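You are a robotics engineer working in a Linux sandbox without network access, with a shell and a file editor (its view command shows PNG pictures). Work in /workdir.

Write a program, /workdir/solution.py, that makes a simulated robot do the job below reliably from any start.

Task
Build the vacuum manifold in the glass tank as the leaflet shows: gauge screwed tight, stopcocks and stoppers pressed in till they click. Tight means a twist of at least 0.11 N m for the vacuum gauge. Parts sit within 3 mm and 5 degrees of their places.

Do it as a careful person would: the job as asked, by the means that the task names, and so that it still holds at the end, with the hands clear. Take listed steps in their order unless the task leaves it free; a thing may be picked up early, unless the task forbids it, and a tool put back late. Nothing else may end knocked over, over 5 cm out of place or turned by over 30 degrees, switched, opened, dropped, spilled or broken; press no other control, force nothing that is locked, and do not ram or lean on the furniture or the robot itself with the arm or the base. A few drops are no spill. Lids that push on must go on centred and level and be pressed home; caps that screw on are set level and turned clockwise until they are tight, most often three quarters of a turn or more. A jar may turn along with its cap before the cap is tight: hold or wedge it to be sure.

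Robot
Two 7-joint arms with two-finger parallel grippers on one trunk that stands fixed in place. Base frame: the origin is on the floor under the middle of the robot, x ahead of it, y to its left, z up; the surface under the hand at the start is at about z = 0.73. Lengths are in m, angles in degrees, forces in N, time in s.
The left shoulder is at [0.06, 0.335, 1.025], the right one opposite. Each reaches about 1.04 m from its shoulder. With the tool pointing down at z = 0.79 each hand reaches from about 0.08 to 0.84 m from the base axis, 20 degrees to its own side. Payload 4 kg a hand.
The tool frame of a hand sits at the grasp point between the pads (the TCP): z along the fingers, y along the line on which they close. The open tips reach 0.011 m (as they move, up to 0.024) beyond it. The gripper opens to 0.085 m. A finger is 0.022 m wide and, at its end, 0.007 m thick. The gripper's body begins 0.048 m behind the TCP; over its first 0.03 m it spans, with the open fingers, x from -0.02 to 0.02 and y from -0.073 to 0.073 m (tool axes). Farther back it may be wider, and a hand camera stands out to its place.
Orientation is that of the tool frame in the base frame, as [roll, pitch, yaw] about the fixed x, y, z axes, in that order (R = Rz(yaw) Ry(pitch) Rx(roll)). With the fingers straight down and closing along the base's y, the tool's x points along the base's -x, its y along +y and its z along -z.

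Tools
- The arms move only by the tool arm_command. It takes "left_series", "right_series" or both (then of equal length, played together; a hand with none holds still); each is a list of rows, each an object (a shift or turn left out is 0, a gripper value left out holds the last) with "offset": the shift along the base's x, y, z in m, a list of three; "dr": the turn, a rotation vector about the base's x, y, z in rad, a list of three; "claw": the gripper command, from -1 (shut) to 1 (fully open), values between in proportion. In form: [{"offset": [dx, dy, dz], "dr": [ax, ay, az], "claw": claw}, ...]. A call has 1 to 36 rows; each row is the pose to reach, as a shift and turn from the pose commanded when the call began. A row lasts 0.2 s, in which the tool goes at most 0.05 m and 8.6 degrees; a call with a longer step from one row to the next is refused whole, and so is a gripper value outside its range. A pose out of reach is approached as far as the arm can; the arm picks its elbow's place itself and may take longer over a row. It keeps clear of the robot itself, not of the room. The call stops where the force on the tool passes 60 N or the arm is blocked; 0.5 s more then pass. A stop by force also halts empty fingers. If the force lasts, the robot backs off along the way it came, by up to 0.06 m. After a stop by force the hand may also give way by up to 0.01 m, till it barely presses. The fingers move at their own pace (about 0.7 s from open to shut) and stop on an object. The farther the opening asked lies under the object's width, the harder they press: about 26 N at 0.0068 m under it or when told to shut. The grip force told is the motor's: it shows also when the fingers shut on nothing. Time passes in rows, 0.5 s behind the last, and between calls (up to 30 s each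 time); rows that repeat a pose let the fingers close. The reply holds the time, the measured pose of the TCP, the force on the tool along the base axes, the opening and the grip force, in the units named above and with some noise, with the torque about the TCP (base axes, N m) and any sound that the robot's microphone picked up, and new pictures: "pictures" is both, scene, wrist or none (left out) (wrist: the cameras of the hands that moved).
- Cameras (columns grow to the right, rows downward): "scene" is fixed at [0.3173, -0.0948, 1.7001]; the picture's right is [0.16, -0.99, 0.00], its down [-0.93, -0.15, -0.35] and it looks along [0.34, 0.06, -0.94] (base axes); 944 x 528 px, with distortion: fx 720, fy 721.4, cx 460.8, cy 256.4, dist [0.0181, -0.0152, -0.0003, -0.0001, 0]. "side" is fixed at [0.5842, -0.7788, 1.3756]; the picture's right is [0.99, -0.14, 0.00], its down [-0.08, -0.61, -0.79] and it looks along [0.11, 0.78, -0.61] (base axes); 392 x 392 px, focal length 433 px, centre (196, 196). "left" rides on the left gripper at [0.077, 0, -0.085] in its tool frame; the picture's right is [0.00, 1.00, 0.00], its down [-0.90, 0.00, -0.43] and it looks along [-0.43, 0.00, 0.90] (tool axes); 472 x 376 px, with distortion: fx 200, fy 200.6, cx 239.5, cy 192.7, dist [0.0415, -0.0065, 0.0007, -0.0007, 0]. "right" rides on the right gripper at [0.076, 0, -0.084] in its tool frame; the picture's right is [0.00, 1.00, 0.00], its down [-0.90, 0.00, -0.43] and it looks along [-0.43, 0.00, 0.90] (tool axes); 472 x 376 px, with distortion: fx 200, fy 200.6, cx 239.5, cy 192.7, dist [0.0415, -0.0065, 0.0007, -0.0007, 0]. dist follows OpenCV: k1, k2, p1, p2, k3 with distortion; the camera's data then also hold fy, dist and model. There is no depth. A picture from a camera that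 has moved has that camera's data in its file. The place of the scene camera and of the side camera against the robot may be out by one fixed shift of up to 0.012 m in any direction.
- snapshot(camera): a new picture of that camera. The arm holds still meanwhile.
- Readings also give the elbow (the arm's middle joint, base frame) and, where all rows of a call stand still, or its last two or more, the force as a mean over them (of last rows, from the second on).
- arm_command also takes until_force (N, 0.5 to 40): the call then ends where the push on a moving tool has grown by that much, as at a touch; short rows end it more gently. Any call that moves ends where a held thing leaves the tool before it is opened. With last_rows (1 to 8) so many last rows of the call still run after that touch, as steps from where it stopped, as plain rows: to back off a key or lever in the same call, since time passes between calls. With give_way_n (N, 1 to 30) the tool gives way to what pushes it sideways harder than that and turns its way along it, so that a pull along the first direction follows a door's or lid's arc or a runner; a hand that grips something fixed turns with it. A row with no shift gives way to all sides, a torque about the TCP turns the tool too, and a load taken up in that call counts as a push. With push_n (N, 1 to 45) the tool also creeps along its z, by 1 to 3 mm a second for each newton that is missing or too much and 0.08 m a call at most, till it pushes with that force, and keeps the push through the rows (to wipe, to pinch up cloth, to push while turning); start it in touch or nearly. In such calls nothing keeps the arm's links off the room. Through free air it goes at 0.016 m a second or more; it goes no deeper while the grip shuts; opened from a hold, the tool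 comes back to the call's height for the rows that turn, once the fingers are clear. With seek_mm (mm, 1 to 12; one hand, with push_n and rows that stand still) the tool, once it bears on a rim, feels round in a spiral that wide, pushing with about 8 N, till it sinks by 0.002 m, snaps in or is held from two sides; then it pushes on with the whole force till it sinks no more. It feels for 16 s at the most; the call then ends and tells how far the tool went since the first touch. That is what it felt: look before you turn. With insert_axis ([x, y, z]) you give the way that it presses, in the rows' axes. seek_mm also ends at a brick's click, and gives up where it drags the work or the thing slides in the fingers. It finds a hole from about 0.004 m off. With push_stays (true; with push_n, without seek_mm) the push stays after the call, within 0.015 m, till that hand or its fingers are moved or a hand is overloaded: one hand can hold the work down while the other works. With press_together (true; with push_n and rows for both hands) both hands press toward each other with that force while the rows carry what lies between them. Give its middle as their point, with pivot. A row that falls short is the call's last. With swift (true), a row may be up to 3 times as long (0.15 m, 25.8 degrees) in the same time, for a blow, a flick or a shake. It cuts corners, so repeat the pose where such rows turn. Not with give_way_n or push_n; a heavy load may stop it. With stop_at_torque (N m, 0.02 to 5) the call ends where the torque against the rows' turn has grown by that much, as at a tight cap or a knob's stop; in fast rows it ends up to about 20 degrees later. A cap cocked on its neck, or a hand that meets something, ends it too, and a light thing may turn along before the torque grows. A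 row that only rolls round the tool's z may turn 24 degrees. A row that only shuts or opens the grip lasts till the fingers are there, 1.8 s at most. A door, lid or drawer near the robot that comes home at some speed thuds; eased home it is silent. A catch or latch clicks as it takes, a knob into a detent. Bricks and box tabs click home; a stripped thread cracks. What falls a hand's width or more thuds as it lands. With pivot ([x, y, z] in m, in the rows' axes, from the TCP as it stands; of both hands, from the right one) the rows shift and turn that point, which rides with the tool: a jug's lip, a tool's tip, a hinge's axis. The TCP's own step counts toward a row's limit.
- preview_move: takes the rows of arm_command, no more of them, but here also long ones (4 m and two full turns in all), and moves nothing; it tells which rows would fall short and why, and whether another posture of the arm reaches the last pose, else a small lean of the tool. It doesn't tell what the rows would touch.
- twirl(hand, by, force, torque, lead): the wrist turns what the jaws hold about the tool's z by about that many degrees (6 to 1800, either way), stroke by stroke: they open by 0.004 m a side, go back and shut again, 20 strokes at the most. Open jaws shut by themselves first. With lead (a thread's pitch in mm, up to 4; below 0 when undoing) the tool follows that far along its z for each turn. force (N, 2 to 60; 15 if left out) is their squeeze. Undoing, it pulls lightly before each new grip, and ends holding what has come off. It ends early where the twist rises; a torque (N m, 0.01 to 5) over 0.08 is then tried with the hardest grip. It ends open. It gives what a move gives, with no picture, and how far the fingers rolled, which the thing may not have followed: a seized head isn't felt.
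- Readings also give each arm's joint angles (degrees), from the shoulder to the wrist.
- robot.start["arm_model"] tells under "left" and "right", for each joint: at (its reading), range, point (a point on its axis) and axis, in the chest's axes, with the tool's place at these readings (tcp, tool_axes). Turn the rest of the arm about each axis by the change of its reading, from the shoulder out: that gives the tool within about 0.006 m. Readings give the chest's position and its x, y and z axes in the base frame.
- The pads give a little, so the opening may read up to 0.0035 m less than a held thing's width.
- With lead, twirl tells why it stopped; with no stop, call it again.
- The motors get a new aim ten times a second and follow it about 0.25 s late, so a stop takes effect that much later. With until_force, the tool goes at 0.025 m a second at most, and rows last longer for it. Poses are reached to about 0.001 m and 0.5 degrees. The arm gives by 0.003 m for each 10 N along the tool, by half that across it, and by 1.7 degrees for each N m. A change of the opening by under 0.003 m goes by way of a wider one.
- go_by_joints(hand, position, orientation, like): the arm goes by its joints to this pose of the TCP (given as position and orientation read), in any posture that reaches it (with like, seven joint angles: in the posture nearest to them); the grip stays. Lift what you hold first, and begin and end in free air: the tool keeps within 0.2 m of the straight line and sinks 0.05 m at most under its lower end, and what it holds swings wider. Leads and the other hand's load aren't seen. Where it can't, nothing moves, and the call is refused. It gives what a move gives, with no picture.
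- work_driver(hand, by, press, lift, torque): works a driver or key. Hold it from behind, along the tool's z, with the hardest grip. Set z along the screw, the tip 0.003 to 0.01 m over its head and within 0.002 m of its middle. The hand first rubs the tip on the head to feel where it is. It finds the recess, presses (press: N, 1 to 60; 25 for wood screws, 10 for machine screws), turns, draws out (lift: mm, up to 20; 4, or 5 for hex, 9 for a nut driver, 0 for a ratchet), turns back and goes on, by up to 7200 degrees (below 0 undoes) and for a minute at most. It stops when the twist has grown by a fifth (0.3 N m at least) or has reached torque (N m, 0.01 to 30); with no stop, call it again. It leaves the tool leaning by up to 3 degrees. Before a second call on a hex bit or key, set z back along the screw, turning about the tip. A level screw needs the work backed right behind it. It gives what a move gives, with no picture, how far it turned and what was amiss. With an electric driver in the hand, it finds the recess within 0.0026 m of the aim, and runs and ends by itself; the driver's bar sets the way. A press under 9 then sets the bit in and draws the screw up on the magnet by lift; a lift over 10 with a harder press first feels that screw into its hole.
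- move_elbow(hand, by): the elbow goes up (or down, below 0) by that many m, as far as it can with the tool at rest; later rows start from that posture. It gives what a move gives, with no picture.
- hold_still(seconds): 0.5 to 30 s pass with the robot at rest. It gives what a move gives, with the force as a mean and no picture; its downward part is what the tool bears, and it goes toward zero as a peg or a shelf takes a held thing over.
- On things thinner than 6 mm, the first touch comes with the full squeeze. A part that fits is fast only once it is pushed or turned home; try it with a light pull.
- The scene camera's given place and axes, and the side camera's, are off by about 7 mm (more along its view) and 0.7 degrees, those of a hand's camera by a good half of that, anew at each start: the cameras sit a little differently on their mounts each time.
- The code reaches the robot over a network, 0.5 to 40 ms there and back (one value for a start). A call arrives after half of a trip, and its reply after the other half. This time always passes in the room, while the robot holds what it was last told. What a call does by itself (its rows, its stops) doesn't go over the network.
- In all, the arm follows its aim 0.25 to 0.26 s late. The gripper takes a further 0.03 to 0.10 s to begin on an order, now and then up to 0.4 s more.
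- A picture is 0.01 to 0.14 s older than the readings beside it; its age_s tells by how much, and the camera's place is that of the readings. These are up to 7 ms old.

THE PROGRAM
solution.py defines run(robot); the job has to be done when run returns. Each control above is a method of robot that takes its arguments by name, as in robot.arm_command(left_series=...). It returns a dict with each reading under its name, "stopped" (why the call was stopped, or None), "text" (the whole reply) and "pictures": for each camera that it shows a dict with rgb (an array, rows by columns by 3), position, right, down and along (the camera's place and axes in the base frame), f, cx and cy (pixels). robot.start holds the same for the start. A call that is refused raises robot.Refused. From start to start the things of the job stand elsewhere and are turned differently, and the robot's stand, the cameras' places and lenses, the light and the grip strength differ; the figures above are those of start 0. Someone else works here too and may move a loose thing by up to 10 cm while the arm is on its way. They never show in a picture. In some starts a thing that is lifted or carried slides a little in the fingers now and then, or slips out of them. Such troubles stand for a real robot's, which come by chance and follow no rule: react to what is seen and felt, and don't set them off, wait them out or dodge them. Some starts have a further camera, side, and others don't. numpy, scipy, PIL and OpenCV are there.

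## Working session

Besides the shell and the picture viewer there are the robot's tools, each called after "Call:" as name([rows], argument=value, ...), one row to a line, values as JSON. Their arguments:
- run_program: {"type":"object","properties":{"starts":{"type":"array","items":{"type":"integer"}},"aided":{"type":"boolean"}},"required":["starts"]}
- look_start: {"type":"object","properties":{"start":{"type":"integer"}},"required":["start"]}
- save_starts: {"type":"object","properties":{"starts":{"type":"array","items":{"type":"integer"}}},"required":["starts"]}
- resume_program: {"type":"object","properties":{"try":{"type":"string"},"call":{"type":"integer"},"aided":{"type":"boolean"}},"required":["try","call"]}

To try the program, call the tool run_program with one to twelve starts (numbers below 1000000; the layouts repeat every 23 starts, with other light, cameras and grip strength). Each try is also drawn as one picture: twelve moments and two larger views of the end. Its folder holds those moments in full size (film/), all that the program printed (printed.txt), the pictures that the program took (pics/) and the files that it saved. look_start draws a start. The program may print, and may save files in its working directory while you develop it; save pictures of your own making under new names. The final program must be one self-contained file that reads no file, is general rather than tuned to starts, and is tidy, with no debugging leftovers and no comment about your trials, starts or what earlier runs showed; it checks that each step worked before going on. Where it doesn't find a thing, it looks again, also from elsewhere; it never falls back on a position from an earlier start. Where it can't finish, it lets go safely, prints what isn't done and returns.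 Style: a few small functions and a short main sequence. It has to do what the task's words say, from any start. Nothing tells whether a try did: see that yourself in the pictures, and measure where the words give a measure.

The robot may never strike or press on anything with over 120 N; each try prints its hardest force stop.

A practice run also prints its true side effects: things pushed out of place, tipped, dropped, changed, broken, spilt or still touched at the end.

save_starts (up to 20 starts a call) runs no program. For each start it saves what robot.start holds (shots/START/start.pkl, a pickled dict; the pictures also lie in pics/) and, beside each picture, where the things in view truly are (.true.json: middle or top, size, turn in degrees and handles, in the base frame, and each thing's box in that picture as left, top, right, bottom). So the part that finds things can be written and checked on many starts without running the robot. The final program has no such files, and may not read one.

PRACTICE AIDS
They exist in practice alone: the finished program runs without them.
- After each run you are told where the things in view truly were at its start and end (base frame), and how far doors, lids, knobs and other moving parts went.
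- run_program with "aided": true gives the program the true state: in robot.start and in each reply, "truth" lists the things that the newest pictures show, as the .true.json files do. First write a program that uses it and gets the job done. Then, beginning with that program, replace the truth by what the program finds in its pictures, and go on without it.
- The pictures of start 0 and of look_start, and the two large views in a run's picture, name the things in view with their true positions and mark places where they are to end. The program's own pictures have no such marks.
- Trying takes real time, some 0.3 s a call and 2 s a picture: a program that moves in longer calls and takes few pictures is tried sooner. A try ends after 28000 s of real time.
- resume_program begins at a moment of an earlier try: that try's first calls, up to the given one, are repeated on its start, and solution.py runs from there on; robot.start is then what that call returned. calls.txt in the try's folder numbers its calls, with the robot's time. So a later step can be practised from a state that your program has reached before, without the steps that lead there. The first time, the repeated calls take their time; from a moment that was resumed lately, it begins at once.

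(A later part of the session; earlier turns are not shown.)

```bash
cd /workdir; cat src/e_room.py src/h_plan.py
```

```text
# ---------------------------------------------------------------- what is in the way

LEAFLET = Hull([Solid(False, np.array([0, 177, -3]), np.array([213, 173, 5]), 'white')], [4])
TABLE_HALF = 345
NEVER = 1000


def shown(views, points, colour):
    """How far the views that see each of the points show this class of colour there."""
    seen = np.array([view.sees(view.pixels(points)) for view in views])
    values = np.array([sample(view.classes, view.pixels(points))[:, CLASSES.index(colour)] for view in views])
    return np.sum(values * seen, 0) / np.maximum(seen.sum(0), 1) / 255


def find_leaflet(views, cloud):
    """The leaning plane that holds the most features; its sides are where the table shows again."""
    points = cloud[(cloud[:, 2] > TABLE + 15) & (cloud[:, 2] < TABLE + 400) & (norm(cloud[:, :2]) < 1200)]
    a, b, c = points[np.random.default_rng(0).integers(len(points), size=(3, 600))]
    normals = unit(np.cross(b - a, c - a))
    near = np.abs(np.einsum('kij,kj->ki', points - a[:, None], normals)) < 4
    points = points[near[np.argmax(near.sum(1) * (np.abs(np.abs(normals[:, 2]) - 0.5) < 0.3))]]
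    middle = points.mean(0)
    normal = np.linalg.svd(points - middle, full_matrices=False)[2][2]
    across = unit(np.cross(Z, normal * np.sign(normal[2])))
    up = np.cross(normal * np.sign(normal[2]), across)
    pose = frame(middle - up * (middle[2] - TABLE) / up[2], np.column_stack([across, up, np.cross(across, up)]))
    steps = np.arange(-300, 301)
    table = shown(views, apply(pose, lattice(steps, [12], [0])), 'table')
    beside = np.convolve(table, np.r_[np.ones(25), -np.ones(25), np.zeros(370), -np.ones(25), np.ones(25)], 'same')
    return Thing('leaflet', shifted(pose, across * steps[240 + np.argmax(beside[240:-240])]), LEAFLET)


def table_frame(leaflet):
    """At the middle of the leaflet's foot: x along it, y away from the reader."""
    across = leaflet.pose[:3, 0]
    return frame(leaflet.pose[:3, 3], np.column_stack([across, np.cross(Z, across), Z]))


def table_points(leaflet, step):
    """Points on the table and a little beyond it, but for those under the leaflet."""
    points = lattice(spread(-TABLE_HALF - 50, TABLE_HALF + 50, step), spread(-380, 190, step), [15])
    return apply(table_frame(leaflet), points[(points[:, 1] < -5) | (np.abs(points[:, 0]) > 225)])


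def surroundings(leaflet):
    """Heights for a Relief: the wall behind the table, and that with room for other people's things beside it."""
    cells = lattice(*map(np.arange, Relief.SIZE), [0]) * Relief.STEP + [*Relief.CORNER, 0]
    across, back, _ = local(table_frame(leaflet), cells).T
    out, wall = np.abs(across) - TABLE_HALF, TABLE + 2000 * (back > 205)
    beside = wall + 160 * ramp(out, 20, 60) + 180 * ramp(out, 110, 200) * (cells[:, 0] > 530)
    return wall.reshape(Relief.SIZE), beside.reshape(Relief.SIZE)


class Relief:
    """The height of what stands in each cell of the floor plan, grown sideways by each of MARGINS."""
    MARGINS, CROWDING = (0, 2, 4, 8, 14), np.array([NEVER, 6, 2.5, 1, 0.3, 0])
    STEP, CORNER, SIZE = 2, np.array([0, -800]), (620, 800)

    def __init__(self, things, floor=TABLE):
        heights, points = np.full(self.SIZE, floor, np.float32), np.concatenate([thing.skin for thing in things])
        np.maximum.at(heights.reshape(-1), self.cells(points), np.float32(points[:, 2]))
        heights = cv2.morphologyEx(heights, cv2.MORPH_CLOSE, np.ones((3, 3)))
        discs = [np.uint8(norm(lattice(*[spread(-m, m, self.STEP)] * 2)) < m + 1).reshape(m + 1, -1) for m in self.MARGINS]
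        self.layers = np.array([cv2.dilate(heights, disc).reshape(-1) for disc in discs])

    def cells(self, points):
        row, column = (np.clip(np.int32((points[..., i] - self.CORNER[i]) / self.STEP + 0.5), 0, self.SIZE[i] - 1)
                       for i in (0, 1))
        return row * self.SIZE[1] + column

    def depth(self, points, margin=14):
        """How far the points would have to rise to pass over everything with this margin."""
        return np.max(self.layers[self.MARGINS.index(margin)][self.cells(points)] - points[..., 2], -1)

    def crowding(self, points):
        """What speaks against lowering the points to where they are: the more, the closer they pass to things."""
        cells, heights = self.cells(points), np.float32(points[..., 2])
        return self.CROWDING[sum(np.max(layer[cells] - heights, -1) < -1.5 for layer in self.layers)]


# ---------------------------------------------------------------- choosing a grasp

Grip = namedtuple('Grip', 'width low high alike')
GRIPS = {'rack': Grip(14, 46, 81, 180), 'gasket': Grip(60, 6, 11, 180), 'cover': Grip(60, 5, 18, 180),
         'tube': Grip(16, 40, 75, 15), 'gauge': Grip(37.7, 23, 40, 15), 'stopcock': Grip(14.5, 9, 33, 360),
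         'stopper': Grip(17.8, 7, 19, 15), **dict.fromkeys(CARTRIDGES, Grip(19.4, 61.5, 70, 15))}
LEANS = np.array([0, 8, 16, 25, 35, 45, 55, 70, 90, 110, 125, 135])
SPARE, NARROW = np.array([22, 11, 5]), np.array([0, 0.6, 1.6])
Move = namedtuple('Move', 'cost arm grasp width opening seat spin release')


class Seat:
    """A place for a part on a base: a thing, another seat or None for the table. The part sinks into it by
    depth, the last of which it may drop. A seat that is not final is only a rest on the way."""

    def __init__(self, kind, base, offset, depth=0, drop=0, final=True):
        self.kind, self.base, self.offset, self.depth, self.drop, self.final = kind, base, offset, depth, drop, final
        self.thing, self.done = None, False

    @property
    def footing(self):
        return getattr(self.base, 'thing', self.base)

    @property
    def goal(self):
        return (self.footing.pose if self.footing else self.base.goal if self.base else frame()) @ self.offset


def sunk(thing, things):
    """How far a part has to rise to be clear of the hole that it may stand in."""
    return max(support(thing.middle + Z * 100, [t for t in things if t is not thing]) - thing.skin[:, 2].min(), 0)


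@functools.cache
def grasps(kind):
    """Poses of the tool in the part's frame, by turn about its axis and by style, and what speaks against each."""
    width, low, high, _ = GRIPS[kind]
    long = width > 50
    styles = lattice(np.unique([LEANS, -LEANS]), (2, 4, 7, 11), (-50, -25, 0, 25, 50) if long else (-9, -5, 0, 5, 9))
    lean, depth, aside = styles[np.abs(styles[:, 0]) < 30 if long else (styles[:, 2] == 0) | (np.abs(styles[:, 0]) > 30)].T
    height = np.where(np.abs(lean) > 90, min(low + 6, (low + high) / 2), max(high - 6, (low + high) / 2))
    tools = (frame(np.outer(aside * long, X) + np.outer(height, Z), turn(np.outer(lean, Y)) @ DOWN)
             @ frame(np.outer(aside * (not long), X) + np.outer(depth - fingertip(width), Z)))
    line = local(tools, np.outer(spread(low, high, 0.5), Z)) + (X * long * aside[:, None])[:, None] @ tools[:, :3, :3]
    touch = np.sum((np.abs(line[..., 0]) < 11) & (line[..., 2] < fingertip(width)), 1) / 2
    costs = 2.5 * ramp(touch, min(high - low, 12), 4) + NEVER * (touch < 4) + (11 - depth) / 8 + np.abs(aside) / 12
    tools = frame(axes=turn(np.outer(range(0, 360, 180 if long else 15), Z)))[:, None] @ tools
    if kind == 'stopcock':
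        costs = costs + 3 * ramp(tools[..., 1, 0], -0.75, 0.7) + 1.5 * (np.arange(24) % 3 > 0)[:, None]
    shape = SHAPES[kind]
    body, lever = local(tools, shape.skin[shape.skin[:, 2] > low - 12][::3]), local(tools, shape.skin[shape.colours == 'red'])
    clash = [distance_to(solid, skin).min(-1, initial=NEVER) < room for skin, spare, room in ((body, 3, 0.7), (lever, 0, 2))
             for solid in hand_shape(round(width + spare)).solids[:7]]
    return tools, costs + NEVER * np.any(clash, 0)


class Planner:
    """Weighs the ways to take a part to a seat, also by way of places where it is set down and gripped anew."""

    def __init__(self, bench, thing, later=()):
        self.bench, self.thing, self.kind, self.width = bench, thing, thing.kind, GRIPS[thing.kind].width
        self.others = bench.others(thing)
        self.now, self.then = Relief(self.others, bench.wall), Relief([*self.others, *later], bench.wall)
        self.beside = Relief(self.others[:1], bench.beside)
        self.tools, self.own = grasps(self.kind)
        self.pickups = self.own + self.table(thing.pose, self.now, sunk(thing, self.others))

    def crowding(self, tools, relief, width):
        """For each of SPARE, what speaks against these poses of the hand, opened by so much more than the width."""
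        skins = [apply(np.float32(tools), np.float32(hand_shape(min(round(width + spare), 85)).skin)) for spare in (0, *SPARE)]
        shut, *opened = map(relief.crowding, skins)
        return np.maximum(shut, opened).T + NARROW + 3 * (self.beside.depth(skins[0], 0) > 0)[:, None]

    def opening(self, tool, relief, width):
        return min(width + SPARE[np.argmin(self.crowding(tool[None], relief, width))], 85)

    def effort(self, tools, lift=0):
        """By arm, how hard it is to reach these poses and to rise from them."""
        strain = np.array([np.maximum(arm.strain(tools), arm.strain(shifted(tools, Z * (lift + 25))))
                           for arm in self.bench.arms])
        lean = 180 - tilt(tools)
        return lean / 12 + strain + NEVER * ((strain >= 1) | (lean > 58))

    def table(self, pose, relief, lift=0):
        """By arm, turn and style: what speaks against that grasp on the part in this pose."""
        tools = pose @ self.tools
        effort, costs = self.effort(tools, lift), np.full(tools.shape[:2], float(NEVER))
        open_ = self.own.min(0) + effort.min(0) < NEVER
        costs[open_] = self.crowding(tools[open_], relief, self.width).min(1) if open_.any() else NEVER
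        return costs + effort

    def arrivals(self, seat, relief, alike):
        """The tables for a seat, with the part turned about its axis by each multiple of an angle."""
        table = self.table(shifted(seat.goal, Z * seat.drop), relief, seat.depth - seat.drop)
        return [(np.roll(table, -angle * table.shape[1] // 360, 1), seat, angle) for angle in range(0, 360, alike)]

    def free_spots(self, count):
        """The places on the table, near the robot, that are farthest from everything."""
        leaflet = self.others[0]
        spots = apply(table_frame(leaflet), lattice(spread(-290, 290, 8), spread(-335, -40, 8), [0]))
        points = np.vstack([thing.skin[::3] for thing in self.bench.things] + self.bench.blocked)
        room = KDTree(points[:, :2]).query(spots[:, :2])[0]
        for _ in range(count):
            best = np.argmax(np.minimum(room, 80) - norm(spots - [520, 0, TABLE]) / 20)
            if room[best] > self.thing.shape.radius + 6:
                yield spots[best]
            room = np.minimum(room, norm(spots - spots[best]) / 2)

    def upright_rests(self):
        for stand in self.others:
            for pose in homes(stand, self.kind, 1.5):
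                seat = Seat(self.kind, stand, pose, stand.shape.height - pose[2, 3], final=False)
                if not any(t.shape.small and norm((t.middle - seat.goal[:3, 3])[:2]) < 32 for t in self.others):
                    yield seat, 1
        for spot in self.free_spots(3):
            yield Seat(self.kind, None, frame(spot), final=False), 0 if self.kind == 'stopper' else 6

    def lying_rests(self):
        """A part that comes from upside down may have to be let go a little over the table."""
        heights = (0, 10) if tilt(self.thing.pose) > 135 else (0,)
        for spot, angle, height in itertools.product(self.free_spots(2), range(0, 360, 45), heights):
            pose = set_down(self.kind, turn(Z * angle) @ turn(X * 90) @ turn(Z * 180))
            pose = shifted(pose, spot - apply(pose, self.thing.shape.middle) * [1, 1, 0] + Z * height)
            yield Seat(self.kind, None, pose, final=False), height

    def moves(self, seat, detours, direct=True):
        """The first moves of the ways to the seat with up to so many rests, the best first."""
        if self.pickups.min() >= NEVER:
            return
        options = self.arrivals(seat, self.then, GRIPS[self.kind].alike)
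        final = len(options)
        for rests in (self.upright_rests, self.lying_rests)[:detours]:
            onward = self.own + np.min([table for table, *_ in options], 0)
            for rest, extra in rests():
                for table, _, angle in self.arrivals(rest, self.then, 15):
                    if tilt(rest.goal) < 1 or GRIPS[self.kind].alike == 15 or not 110 < angle < 250:
                        options.append((table + np.min(table + onward) + 3 + extra, rest, angle))
        options = options[0 if direct else final:]
        onward = np.array([table for table, *_ in options] or [self.own[None] + NEVER])
        totals = self.pickups + onward.min(0)
        while totals.min() < NEVER:
            best = arm, *grasp = np.unravel_index(np.argmin(totals), totals.shape)
            _, seat, angle = options[np.argmin(onward[(slice(None), *best)])]
            tool, spin = self.tools[tuple(grasp)], frame(axes=turn(Z * angle))
            opening = self.opening(self.thing.pose @ tool, self.now, self.width)
            release = self.opening(shifted(seat.goal, Z * seat.drop) @ spin @ tool, self.then, self.width)
            yield Move(totals[best], self.bench.arms[arm], tool, self.width, opening, seat, spin, release)
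            totals[arm][norm(self.tools[..., :3, 2] - tool[:3, 2]) + norm(self.tools[..., :3, 1] - tool[:3, 1]) < 0.3] = NEVER

    def pinches(self):
        """Moves that take the part as it lies, by any grasp that holds it, to a free place; the best first."""
        if self.pickups.min() < 5:
            return
        thing, leans = self.thing, np.r_[[(0, 0)], lattice((12, 24, 36, 48, 56), range(0, 360, 20))]
        spin, lean = lattice(range(0, 360, 15), range(len(leans))).T
        axes = attitude(spin, heading(leans[lean, 1]) * leans[lean, :1])
        tools = frame(thing.middle, axes[np.abs(axes[:, 2, 1]) < 0.3])
        tools = tools[self.effort(tools).min(0) < NEVER][:, None] @ frame(lattice((-12, -6, 0, 6, 12), [0], spread(-22, -10, 1.5)))
        tools, widths, costs = pinched(thing, tools.reshape(-1, 4, 4))
        costs, openings = costs + self.effort(tools, sunk(thing, self.others)), widths + 0
        itself = Relief([thing], 0)
        for width in np.unique(widths):
            some, spares = widths == width, np.minimum(width + SPARE, 85)
            crowding = self.crowding(tools[some], self.now, width) + NEVER * np.transpose(
                [itself.depth(apply(tools[some], hand_shape(opening).skin), 0) > 0 for opening in spares])
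            costs[:, some], openings[some] = costs[:, some] + crowding.min(1), spares[crowding.argmin(1)]
        lying = shifted(thing.pose, -thing.middle * [1, 1, 0] - Z * thing.skin[:, 2].min())
        rests = np.array([frame(spot, turn(Z * angle)) @ lying for spot in self.free_spots(2) for angle in range(0, 360, 30)])
        for arm, i in sorted(np.argwhere(costs < NEVER), key=lambda at: costs[tuple(at)]) if len(rests) else ():
            grasp = inv(thing.pose) @ tools[i]
            there = self.effort(rests @ grasp)[arm] + self.crowding(rests @ grasp, self.now, widths[i])[:, 0]
            if there.min() < NEVER:
                rest = Seat(self.kind, None, rests[np.argmin(there)], final=False)
                yield Move(costs[arm, i], self.bench.arms[arm], grasp, widths[i], openings[i], rest, frame(), min(widths[i] + 22, 85))


def pinched(thing, tools):
    """Of these poses of the hand, centred on the part, those whose pads would meet it at two points across from
    each other; with the width there, and what speaks against each."""
    skin = local(np.float32(tools), np.float32(thing.skin[::2]))
    inside = np.minimum(11 - np.abs(skin[..., 0]), fingertip(GRIPS[thing.kind].width) - skin[..., 2])
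    contacts, margins = [], []
    for side in (-1, 1):
        out = np.where(inside > 0, side * skin[..., 1], -NEVER)
        touching = out > out.max(1, keepdims=True) - 0.4
        contacts.append(np.sum(skin * touching[..., None], 1) / touching.sum(1, keepdims=True))
        margins.append(np.max(inside * touching, 1))
    span, margin = contacts[1] - contacts[0], np.minimum(*margins)
    width, slant = np.int_(np.rint(np.clip(span[:, 1], 0, 85))), norm(unit(span)[:, ::2])
    good = (margin > 1.2) & (slant < 0.3) & (width > GRIPS[thing.kind].width - 4) & (width < 78)
    tools = tools @ frame((contacts[0] + contacts[1]) / 2 * Y + np.outer(fingertip(GRIPS[thing.kind].width) - fingertip(width), Z))
    return tools[good], width[good], (8 * slant + 4 * ramp(margin, 5, 1) + 8 * np.abs(tools[:, 2, 1]))[good]
```

```bash
cd /workdir; cat src/i_act.py src/j_job.py
```

```text
# ---------------------------------------------------------------- picking and placing

DOWNWARD, WARY = {'insert_axis': [0, 0, -1]}, {'until_force': 7}
PRESS = {'rack': 3, 'gasket': 5, 'cover': 8, 'gauge': 4}
LEEWAY = {'gasket': 0.5, 'cover': 1.2, 'gauge': 2.5, 'tube': 5, 'rack': 3, 'cartridge': 3.5}
CLICKS = ('stopcock', 'stopper')
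EDGING = [(-2.5, -1.5, 2.5, 3, 6), (-2.5, -1.5, -3, 3, 6), (1.5, -1.5, -3, 3, 6), (1.5, -1.5, -3, 0, 6),
          (1.5, 1.5, -3, 0, 6), (1.5, 1.5, -3.5, 0, 0), (0.5, 0.5, -5, 0, 0)]
CROSS = np.array([0 * X, X, -X, 0 * X, Y, -Y, 0 * X])
DAB, THREAD, TIGHT = np.array([3, -4]), 3, 0.22


def hover(bench, arm, focus, where, height, opening=None):
    """Come down to this height over where(), a pose that follows the thing in focus, and look at it."""
    def tips():
        return apply(where(), Z * 20)

    tall = max([OVERHEAD] + [t.skin[:, 2].max() for t in bench.others(arm.load)[1:]
                             if norm((t.middle - tips())[:2]) < 120 + t.shape.radius])
    safe = tall + 12 - apply(where(), arm.outline())[:, 2].min()
    bench.travel(arm, arm.shaft(where(), 0, max(safe, height))[-1], opening)
    bench.check(arm, tips(), focus)
    if safe > height + 15:
        arm.go(arm.shaft(where(), safe, height), 20, **(WARY if arm.load else {}))
        bench.check(arm, tips(), focus)


def grip(move, thing):
    """Shut the fingers on the thing, which thereby comes to their middle and squares up with them."""
    arm = move.arm
    arm.grip(0)
    if not GRIPS[thing.kind].width - 3.5 < arm.opening < move.width + 2:
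        let_go(arm, move.opening, 30)
        raise Trouble(f'the fingers did not shut on the {thing.kind} as they should', thing)
    shift, turning = gap(frame(), inv(thing.pose @ move.grasp) @ arm.pose)
    arm.load, arm.hold = thing, inv(move.grasp @ frame(shift * [1, 0, 1], turn(turning * Y)))


def let_go(arm, opening, rise):
    """Open the fingers, less far if they meet something, and draw the hand up."""
    arm.load = None
    arm.grip(opening)
    if arm.opening < opening - 1.5:
        arm.grip(arm.opening - 2)
    arm.rise(rise)


def take(bench, thing, move):
    """Come down on the thing and grip it."""
    arm, planned = move.arm, thing.pose
    clear = thing.skin[:, 2].max() - apply(thing.pose @ move.grasp, hand_shape(round(move.opening)).skin)[:, 2].min()
    hover(bench, arm, thing, lambda: thing.pose @ move.grasp, clear + 15, move.opening)
    if norm(gap(planned, thing.pose)[0]) > 5 or norm(gap(planned, thing.pose)[1]) > 20:
        raise Trouble(f'the {thing.kind} stands a little otherwise than planned for')
    tool = thing.pose @ move.grasp
    arm.go(arm.shaft(tool, arm.pose[2, 3] - tool[2, 3], clear + 3), 12)
    arm.settle(shifted(tool, Z * (clear + 3)), 1)
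    if arm.follow([tool], 4, until_force=4) and arm.pose[2, 3] > tool[2, 3] + 2:
        arm.rise(clear + 10)
        raise Trouble(f'the fingers met something on their way to the {thing.kind}', thing)
    arm.settle(tool)
    grip(move, thing)


def sound_out(arm, seat, spin):
    """Touch the cover beside the seat with the load's foot, which tells how far the load has slid in the fingers."""
    tool = seat.goal @ frame([0, 9, seat.depth - 0.5]) @ spin @ inv(arm.hold)
    arm.go([shifted(tool, Z * 7)], 8, **WARY)
    if arm.follow([shifted(tool, -Z * 4)], 1, until_force=2.5):
        log('   sounded', round((arm.pose - tool)[2, 3], 1))
        arm.hold = shifted(arm.hold, arm.pose[2, :3] * (tool - arm.pose)[2, 3])
    arm.rise(4)


def dab_in(arm, seat, spin):
    """Get the foot of a small part into the seat: bring it down lightly where the hole is likeliest, till it sinks."""
    spots = lattice(spread(-3, 3, 0.25), spread(-3, 3, 0.25), [0])
    odds = np.exp(-1.5 * norm(spots))
    for attempt in range(12):
        above, below = seat.goal @ frame(spots[np.argmax(odds)] + np.outer(seat.depth + DAB, Z)) @ spin @ inv(arm.hold)
        arm.go([above], 8, **({} if attempt else WARY))
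        arm.settle(above, 0.5)
        arm.follow([below], 1, until_force=2.5)
        foot = local(seat.goal, arm.load.pose[:3, 3]) - Z * seat.depth
        log('   dab', attempt, foot, gap(seat.goal @ spin, arm.load.pose)[1])
        if foot[2] < -2:
            return True
        odds *= 1 - (0.8 if foot[2] > -1 else 0.3) * np.exp(-(norm((spots - foot)[:, :2]) / 0.9) ** 2)
    return False


def edge_in(arm, seat, spin):
    """Get the foot of a long part into the seat, one end first and then one side; else the other way round."""
    skin = arm.load.shape.skin
    corner = skin[skin[:, 2] < 0.1].max(0)
    way = np.array([frame(corner + [x, y, seat.depth + z], turn([-roll, pitch, 0])) @ frame(-corner)
                    for x, y, z, pitch, roll in EDGING])
    ways = [seat.goal @ flip @ way @ flip @ spin @ inv(arm.hold) for flip in (frame(), frame(axes=turn(Z * 180)))]
    for first, *rest in sorted(ways, key=lambda poses: max(arm.strain(poses).max(), 0.7)):
        arm.go([first], 8, **WARY)
        arm.settle(first, 1)
        arm.follow(rest, 1, until_force=15)
        log('   edge', local(seat.goal, arm.load.pose[:3, 3]) - Z * seat.depth, gap(seat.goal @ spin, arm.load.pose)[1])
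        if local(seat.goal, arm.load.pose[:3, 3])[2] < seat.depth - 2:
            return True
    return False


def press(arm, force):
    arm.command([arm.pose] * 6, push_n=force, give_way_n=1, **DOWNWARD)


def press_to_click(arm, clicks):
    """Press till so many things in all have clicked in; on a cartridge only lightly, or its stopcock pops out."""
    for force in (4, 7, 12) if arm.load.kind == 'stopcock' else (3,):
        if arm.clicks < clicks:
            press(arm, force)


def lower(arm, seat, spin):
    """Lower the load into the seat and press it home. Returns how much is left to go."""
    tool, clicks = seat.goal @ spin @ inv(arm.hold), arm.clicks + (seat.final and seat.kind in CLICKS)

    def left():
        return arm.pose[2, 3] - tool[2, 3]

    if not seat.depth:
        arm.settle(shifted(tool, Z * 2.5))
    if not seat.depth or (dab_in if arm.load.shape.small else edge_in)(arm, seat, spin):
        line = shifted(arm.pose, -Z * left()) if arm.load.shape.small else tool
        for _ in range(5):
            before = left()
            for height, step in (seat.drop + 4, 5), (seat.drop or -2, 1.2):
                if left() > height + step:
                    arm.follow([shifted(line, Z * height)], step, until_force=2.5 if arm.load.shape.small else 4)
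            if seat.final and seat.kind in PRESS:
                press(arm, PRESS[seat.kind])
            if left() < seat.drop + 2 or left() > before - 2:
                break
        press_to_click(arm, clicks)
    for reach in (2, 3.5) * (seat.final and seat.kind in ('gasket', 'cover')):
        if left() > 0.7:
            arm.command(paced(shifted(arm.pose, CROSS @ seat.goal[:3, :3].T * reach), reach / 3), push_n=3, **DOWNWARD)
            press(arm, PRESS[seat.kind])
    return left() - seat.drop


def best_outlook(arm, pose, base):
    """The shift of the hand that lets its camera see most of the base, past the load."""
    shifts = np.concatenate([heading(np.arange(0, 360, 30)) * far for far in (60, 100)])
    points = apply(base.pose, base.shape.edges[:, 0])

    def seen(tool):
        camera = tool @ arm.camera.on_hand
        clear = ~hidden(camera[:3, 3], points, [Thing(arm.load.kind, tool @ arm.hold)])
        return np.mean(arm.camera.sees(arm.camera.pixels(points, camera)) * clear) - ramp(arm.strain(tool), 0.7, 1)

    return max(shifts, key=lambda shift: seen(shifted(pose, shift)) - norm(shift) / 500)


def place(bench, move):
    """Put the load in the move's seat and let go of it."""
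    arm, seat, thing, base = move.arm, move.seat, move.arm.load, move.seat.footing

    def tool():
        return seat.goal @ move.spin @ inv(arm.hold)

    aside = best_outlook(arm, shifted(tool(), Z * (seat.depth + 30)), base) if base and not thing.shape.small else 0 * Z
    hover(bench, arm, base, lambda: shifted(tool(), aside), seat.depth + 30)
    arm.go([shifted(tool(), Z * max(arm.pose[2, 3] - tool()[2, 3], seat.depth + 10)), shifted(tool(), Z * (seat.depth + 6))], 15, **WARY)
    if seat.final and seat.kind == 'gauge':
        sound_out(arm, seat, move.spin)
    log('   aim', thing.kind, seat.goal[:3, 3], arm.clicks)
    clicks, left = arm.clicks, lower(arm, seat, move.spin)
    log('   left', round(left, 1), 'off', (arm.pose - tool())[:2, 3], arm.clicks)
    if arm.clicks <= clicks and left > (LEEWAY.get(family(thing.kind), 2) if seat.depth else 8):
        arm.rise(seat.depth + 10 - min(left, seat.depth), 4)
        raise Trouble(f'the {thing.kind} did not go in')
    thing.pose = shifted(seat.goal @ move.spin, (arm.pose - tool())[:3, 3] * [1, 1, 0] * (not base))
    if seat.final:
        seat.thing, thing.seat, thing.pose = thing, seat, seat.goal
    let_go(arm, move.release, seat.drop + 45)


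def reseat(bench, move, clicks):
    """Grip a fitted part again, turn it to where it belongs and press till all that popped out has clicked in."""
    arm, part = move.arm, move.seat.thing
    take(bench, part, move)
    if part.kind == 'stopcock':
        arm.command([turned(arm.pose, 1.1 * gap(part.pose, move.seat.goal)[1], part.pose[:3, 3])] * 3)
    if arm.clicks < clicks:
        arm.follow([shifted(arm.pose, -Z * 2)], 1, until_force=2)
    press_to_click(arm, clicks)
    part.pose = move.seat.goal
    let_go(arm, move.release, 45)


def strokes(bench, gauge):
    """The arm and the poses of its hand, round the gauge clockwise, that make the longest stroke."""
    relief, best = Relief(bench.others(gauge), bench.wall), (0, None, None)
    for arm, lean in itertools.product(bench.arms, (0, 8, -8, 16, -16, 25, -25)):
        tool = frame(Z * 32, turn(Y * lean) @ DOWN) @ frame(Z * (7 - fingertip(38)))
        poses = frame(gauge.pose[:3, 3], turn(np.outer(np.arange(0, -720, -7.5), Z))) @ tool
        free = (arm.strain(shifted(poses, Z * 10)) < 0.8) & (relief.crowding(apply(poses, hand_shape(54).skin)) < 2)
        runs, count = ndimage.label(free)
        for run in (poses[runs == i + 1] for i in range(count)):
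            best = max(best, (len(run) - abs(lean) / 2 - 4 * arm.parked, arm, run), key=lambda option: option[0])
    return best[1:]


def creep(arm, poses, axis):
    """Turn on in small steps; returns whether the twist about the upright axis came up to TIGHT."""
    def twist():
        return arm.torque[2] + np.cross(arm.pose[:3, 3] - axis, arm.force)[2] / 1000

    rest = twist()
    for pose in paced(poses, 10, 4):
        arm.command([frame([*pose[:2, 3], arm.pose[2, 3]], pose[:3, :3])] * 3, push_n=5, **DOWNWARD)
        log('   twist', round(twist() - rest, 2))
        if twist() - rest > TIGHT:
            return True
    return False


def screw_in(bench, gauge):
    """Turn the gauge clockwise in strokes till the twist rises, and then slowly till it is tight."""
    arm, poses = strokes(bench, gauge)
    log('   stroke', arm.hand, len(poses), tilt(poses[0]))
    around, snug = inv(gauge.pose) @ poses, False
    hover(bench, arm, gauge.base, lambda: gauge.pose @ around[0], 30, 54)
    poses = gauge.pose @ around
    for _ in range(30):
        arm.go([poses[0]], 8)
        arm.settle(poses[0])
        arm.grip(0)
        if abs(arm.opening - GRIPS['gauge'].width) > 3:
            let_go(arm, 54, 40)
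            raise Trouble('the fingers did not shut on the gauge as they should', bench.the('tank'))
        if snug and creep(arm, poses[:8], gauge.middle):
            return let_go(arm, 54, 40)
        snug = not snug and arm.follow(shifted(poses, Z * (arm.pose - poses[0])[2, 3]), push_n=5, stop_at_torque=0.15, **DOWNWARD)
        arm.grip(54)
        arm.go(poses[np.argmin(norm(gap(poses, arm.pose)[1]))::-1])
    raise Trouble('the gauge did not get tight')


# ---------------------------------------------------------------- the job

def leaflet_seats(tank):
    """The seats of all parts, in the leaflet's order."""
    rack = Seat('rack', tank, frame(Z * 12), 84)
    tubes = [Seat('tube', rack, frame((x, 0, 4)), 42, 11) for x in sorted(PORTS, key=abs, reverse=True)]
    gasket = Seat('gasket', tank, frame(Z * 90), 6, 1.2)
    cover = Seat('cover', gasket, frame(Z * 6), 5)
    stopcocks = [Seat('stopcock', cover, frame((x, 0, 9)), 9) for x in PORTS]
    cartridges = [Seat(colour, cover, frame((x, 0, 32)), 10) for colour, x in zip(CARTRIDGES, PORTS)]
    stoppers = [Seat('stopper', below, frame(Z * 63), 7) for below in cartridges]
    return [rack, *tubes, gasket, cover, Seat('gauge', cover, frame(Z * 13), 5), *stopcocks, *cartridges, *stoppers]


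def feasible(bench, thing, move):
    arm, start = move.arm, thing.pose @ move.grasp
    end, relief = shifted(move.seat.goal, Z * move.seat.drop) @ move.spin @ move.grasp, bench.relief(arm)
    bench.park(*[other for other in bench.arms if other is not arm])
    return arm.manages(np.r_[arm.route(start, relief), arm.route(end, relief, start)])


def best_move(bench, things, seat, later=(), direct=True):
    """One of the things and the first move that takes it toward the seat, or to a rest if direct is false."""
    planners = [Planner(bench, thing, later) for thing in things]
    for detours in (0, 1, 2, 3)[not direct:1 + 3 * things[0].shape.small]:
        options = [(planner.thing, move) for planner in planners for move in
                   itertools.islice(planner.moves(seat, detours, direct) if detours < 3 else planner.pinches(), 5)]
        for thing, move in sorted(options, key=lambda option: option[1].cost):
            if (move.cost < 12 + 12 * detours or detours > 1 or not thing.shape.small) and feasible(bench, thing, move):
                log('MOVE', thing.kind, thing.middle, round(tilt(thing.pose)), move.arm.hand + 'PINCH%d' % move.width * (detours == 3), round(move.cost, 1), 'lean', round(180 - tilt(move.grasp)), 'open', move.opening, move.release, 'to', 'seat' if move.seat is seat else (move.seat.base and move.seat.base.kind, move.seat.goal[:3, 3], round(tilt(move.seat.goal))))
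                return thing, move
    return things[0], None


def verify(bench, seats, views):
    """The parts in these seats as they are seen. One that does not show there is looked for elsewhere."""
    def amiss(seat):
        return not (seen[seat].score > 0.35 and norm(gap(seat.goal, seen[seat].pose)[0]) < 3)

    seen = {seat: bench.refit(seat.thing, views) for seat in seats}
    for seat in seats:
        if amiss(seat) or not seen[seat].exact:
            shape = seat.thing.shape
            points = shape.skin[shape.colours == 'red'][::2] * [1, 1.1, 1] if seat.kind == 'stopcock' else shape.edges[::6, 0] + Z
            views = bench.look_over(apply(seat.goal, points), 1.5, 170, views=views)
            seen[seat] = bench.refit(seat.thing, views)
        log('   placed', seat.kind, round(seen[seat].score, 2), seen[seat].exact, *gap(seat.goal, seen[seat].pose), tdiff(seen[seat]))
        if amiss(seat) and seen[seat].score < 0.45:
            bench.look_for([seat.thing])
            if seat.thing:
                print(f'Not sure: a {seat.kind} does not show clearly in its place, nor anywhere else.')
    return list(seen.values())


def make_sure(bench, move, clicks):
    """See that the part just fitted sits right and that nothing has popped out; else press or turn it again."""
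    arm, seat, part = move.arm, move.seat, move.seat.thing
    for allowed in (2.5, 2.5, 3.5, 4, 4.5):
        seen, = verify(bench, [seat], [arm.view()])
        askew = part.kind == 'stopcock' and seen.exact and norm(gap(seen.pose, seat.goal)[1]) > allowed
        if not seat.thing or not askew and arm.clicks >= clicks:
            return
        part.pose = seen.pose
        others = itertools.islice(Planner(bench, part).moves(seat, 0), 8 * (part.kind == 'stopcock'))
        same = move._replace(grasp=move.spin @ move.grasp, opening=move.release)
        reseat(bench, next((other for other in others if other.arm is arm and feasible(bench, part, other)), same), clicks)
    print(f'Not done: a {part.kind} is not squarely clicked in.')


def carry(bench, thing, move):
    """Take the thing to the move's seat; if it will not go in, put it back."""
    arm, seat = move.arm, move.seat
    take(bench, thing, move)
    origin, clicks = Seat(thing.kind, None, thing.pose, sunk(thing, bench.things), final=False), arm.clicks
    arm.rise(origin.depth + 20)
    for attempt in range(4 if seat.base else 1):
        try:
            place(bench, move)
            break
        except Trouble as trouble:
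            log('TROUBLE', trouble)
            if not arm.load:
                raise
            bench.look_for(trouble.doubted or [bench.the('tank') if seat.final else seat.footing] * (attempt == 1))
    else:
        bench.blocked.append(seat.goal[:3, 3])
        place(bench, move._replace(seat=origin, spin=frame(), release=move.opening))
        raise Trouble(f'the {thing.kind} did not go in', thing)
    bench.confirmed.clear()
    if seat.final and seat.kind != 'tube':
        make_sure(bench, move, clicks + (seat.kind in CLICKS))
    elif not seat.final and (tilt(seat.goal) > 1 or not bench.refit(thing, [arm.view()]).score > 0.5):
        bench.inspect(thing)


def set_aside(bench, thing, seats):
    """Move a small part to where it is in nobody's way and can be fetched in its turn."""
    seat = next(seat for seat in seats if seat.kind == thing.kind and not seat.thing)
    later = [Thing(s.kind, s.goal) for s in seats[:seats.index(seat)] if not s.thing]
    _, move = best_move(bench, [thing], seat, later, False) if thing in bench.things else (thing, None)
    if not move:
        raise Trouble(f'there is no way to move the {thing.kind} aside', thing)
    carry(bench, thing, move)


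def hemmed_in(bench, thing, seats):
    """Whether the part will be much harder to grip in its turn, with the manifold half built, than it is now."""
    last = max(i for i, seat in enumerate(seats) if seat.kind == thing.kind)
    earlier = [Thing(seat.kind, seat.goal) for seat in seats[:last]]
    gone = {t.kind for t in earlier} - {thing.kind}
    planner = Planner(bench, thing)
    then = Relief([t for t in planner.others if t.kind not in gone] + earlier, bench.wall)
    return np.min(planner.own + planner.table(thing.pose, then)) > np.clip(planner.pickups.min() + 2, 5.5, 20)


def overhanging(bench, thing):
    """The small parts that reach over a large one."""
    inner = apply(thing.pose, thing.shape.skin - thing.shape.normals * 1.5)
    return [other for other in bench.loose() if other is not thing and other.shape.small and not thing.shape.small
            and norm(other.middle - thing.middle) < 130 and Relief([other], 0).depth(inner, 0) > 0]


def neighbours(bench, thing):
    """The small parts round a thing, the nearest first."""
    away = {other: KDTree(thing.skin).query(other.middle)[0] for other in bench.loose()
            if other is not thing and other.shape.small and other.kind != 'tube'}
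    return sorted((other for other in away if away[other] < 70), key=away.get)


def advance(bench, seat, seats):
    """Make one move toward filling the seat."""
    things = [thing for thing in bench.loose() if thing.kind == seat.kind]
    if not things:
        raise Trouble(f'no {seat.kind} was found')
    obstacles = overhanging(bench, things[0])
    thing, move = (things[0], None) if obstacles else best_move(bench, things, seat)
    if move:
        return carry(bench, thing, move)
    for other in obstacles or neighbours(bench, thing):
        return set_aside(bench, other, seats)
    raise Trouble(f'there is no way to take the {seat.kind} to its place', thing)


def fill(bench, seat, seats):
    if seat.kind == 'gauge':
        bench.look_for()
    for _ in range(8):
        if not seat.thing:
            advance(bench, seat, seats)
    if not seat.thing:
        raise Trouble(f'the {seat.kind} did not reach its place')
    if seat.kind == 'gauge' and not seat.done:
        screw_in(bench, seat.thing)
        seat.offset = shifted(seat.offset, -Z * THREAD)
        seat.thing.pose = seat.goal
    seat.done = True


def persist(bench, step, *arguments, tries=6):
    """Try a step till it works, looking after each trouble for what may have moved."""
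    trouble = None
    for _ in range(tries):
        try:
            if trouble:
                bench.look_for(trouble.doubted)
            return step(bench, *arguments)
        except Trouble as error:
            trouble = error
            log('TROUBLE', trouble)
            free_hands(bench)
    raise trouble


def free_hands(bench):
    """Set down gently whatever a hand still holds."""
    for arm in bench.arms:
        if arm.load:
            with contextlib.suppress(Trouble):
                bench.travel(arm, shifted(arm.pose, next(Planner(bench, arm.load).free_spots(1), arm.load.middle) - arm.load.middle + Z * 120))
                arm.follow([shifted(arm.pose, -Z * 125)], 4, until_force=3)
                let_go(arm, min(arm.opening + 15, 85), 60)


def clear_the_way(bench, seats):
    """Set aside the small parts that the growing manifold would hem in."""
    for thing in bench.loose():
        if thing.shape.small and thing.kind != 'tube' and hemmed_in(bench, thing, seats):
            with contextlib.suppress(Trouble):
                persist(bench, set_aside, thing, seats, tries=3)


def last_look(bench, seats):
    tops = [seat for seat in seats if seat.kind == 'stopper' and seat.thing]
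    verify(bench, tops, bench.look_over(np.concatenate([seat.thing.skin[::9] + Z for seat in tops]), 1, 200))


def assemble(bench, seats):
    """Fill the seats in their order, look over the finished manifold, and fit again what has come off."""
    for _ in range(3):
        for seat in seats:
            if not (seat.thing and seat.done):
                persist(bench, fill, seat, seats)
        persist(bench, last_look, seats, tries=2)
        if all(seat.thing for seat in seats):
            return
    raise Trouble('a stopper did not stay in')


def run(robot):
    bench, seats = Bench(robot), []
    try:
        persist(bench, Bench.survey, tries=2)
        if not bench.the('tank'):
            raise Trouble('the tank was not found')
        seats = leaflet_seats(bench.the('tank'))
        clear_the_way(bench, seats)
        assemble(bench, seats)
    except (Trouble, robot.Refused) as trouble:
        free_hands(bench)
        print(f'Not finished: {trouble}. Not done:', ', '.join(s.kind for s in seats if not (s.thing and s.done)) or 'all')
    for arm in bench.arms:
        bench.park(arm)
```

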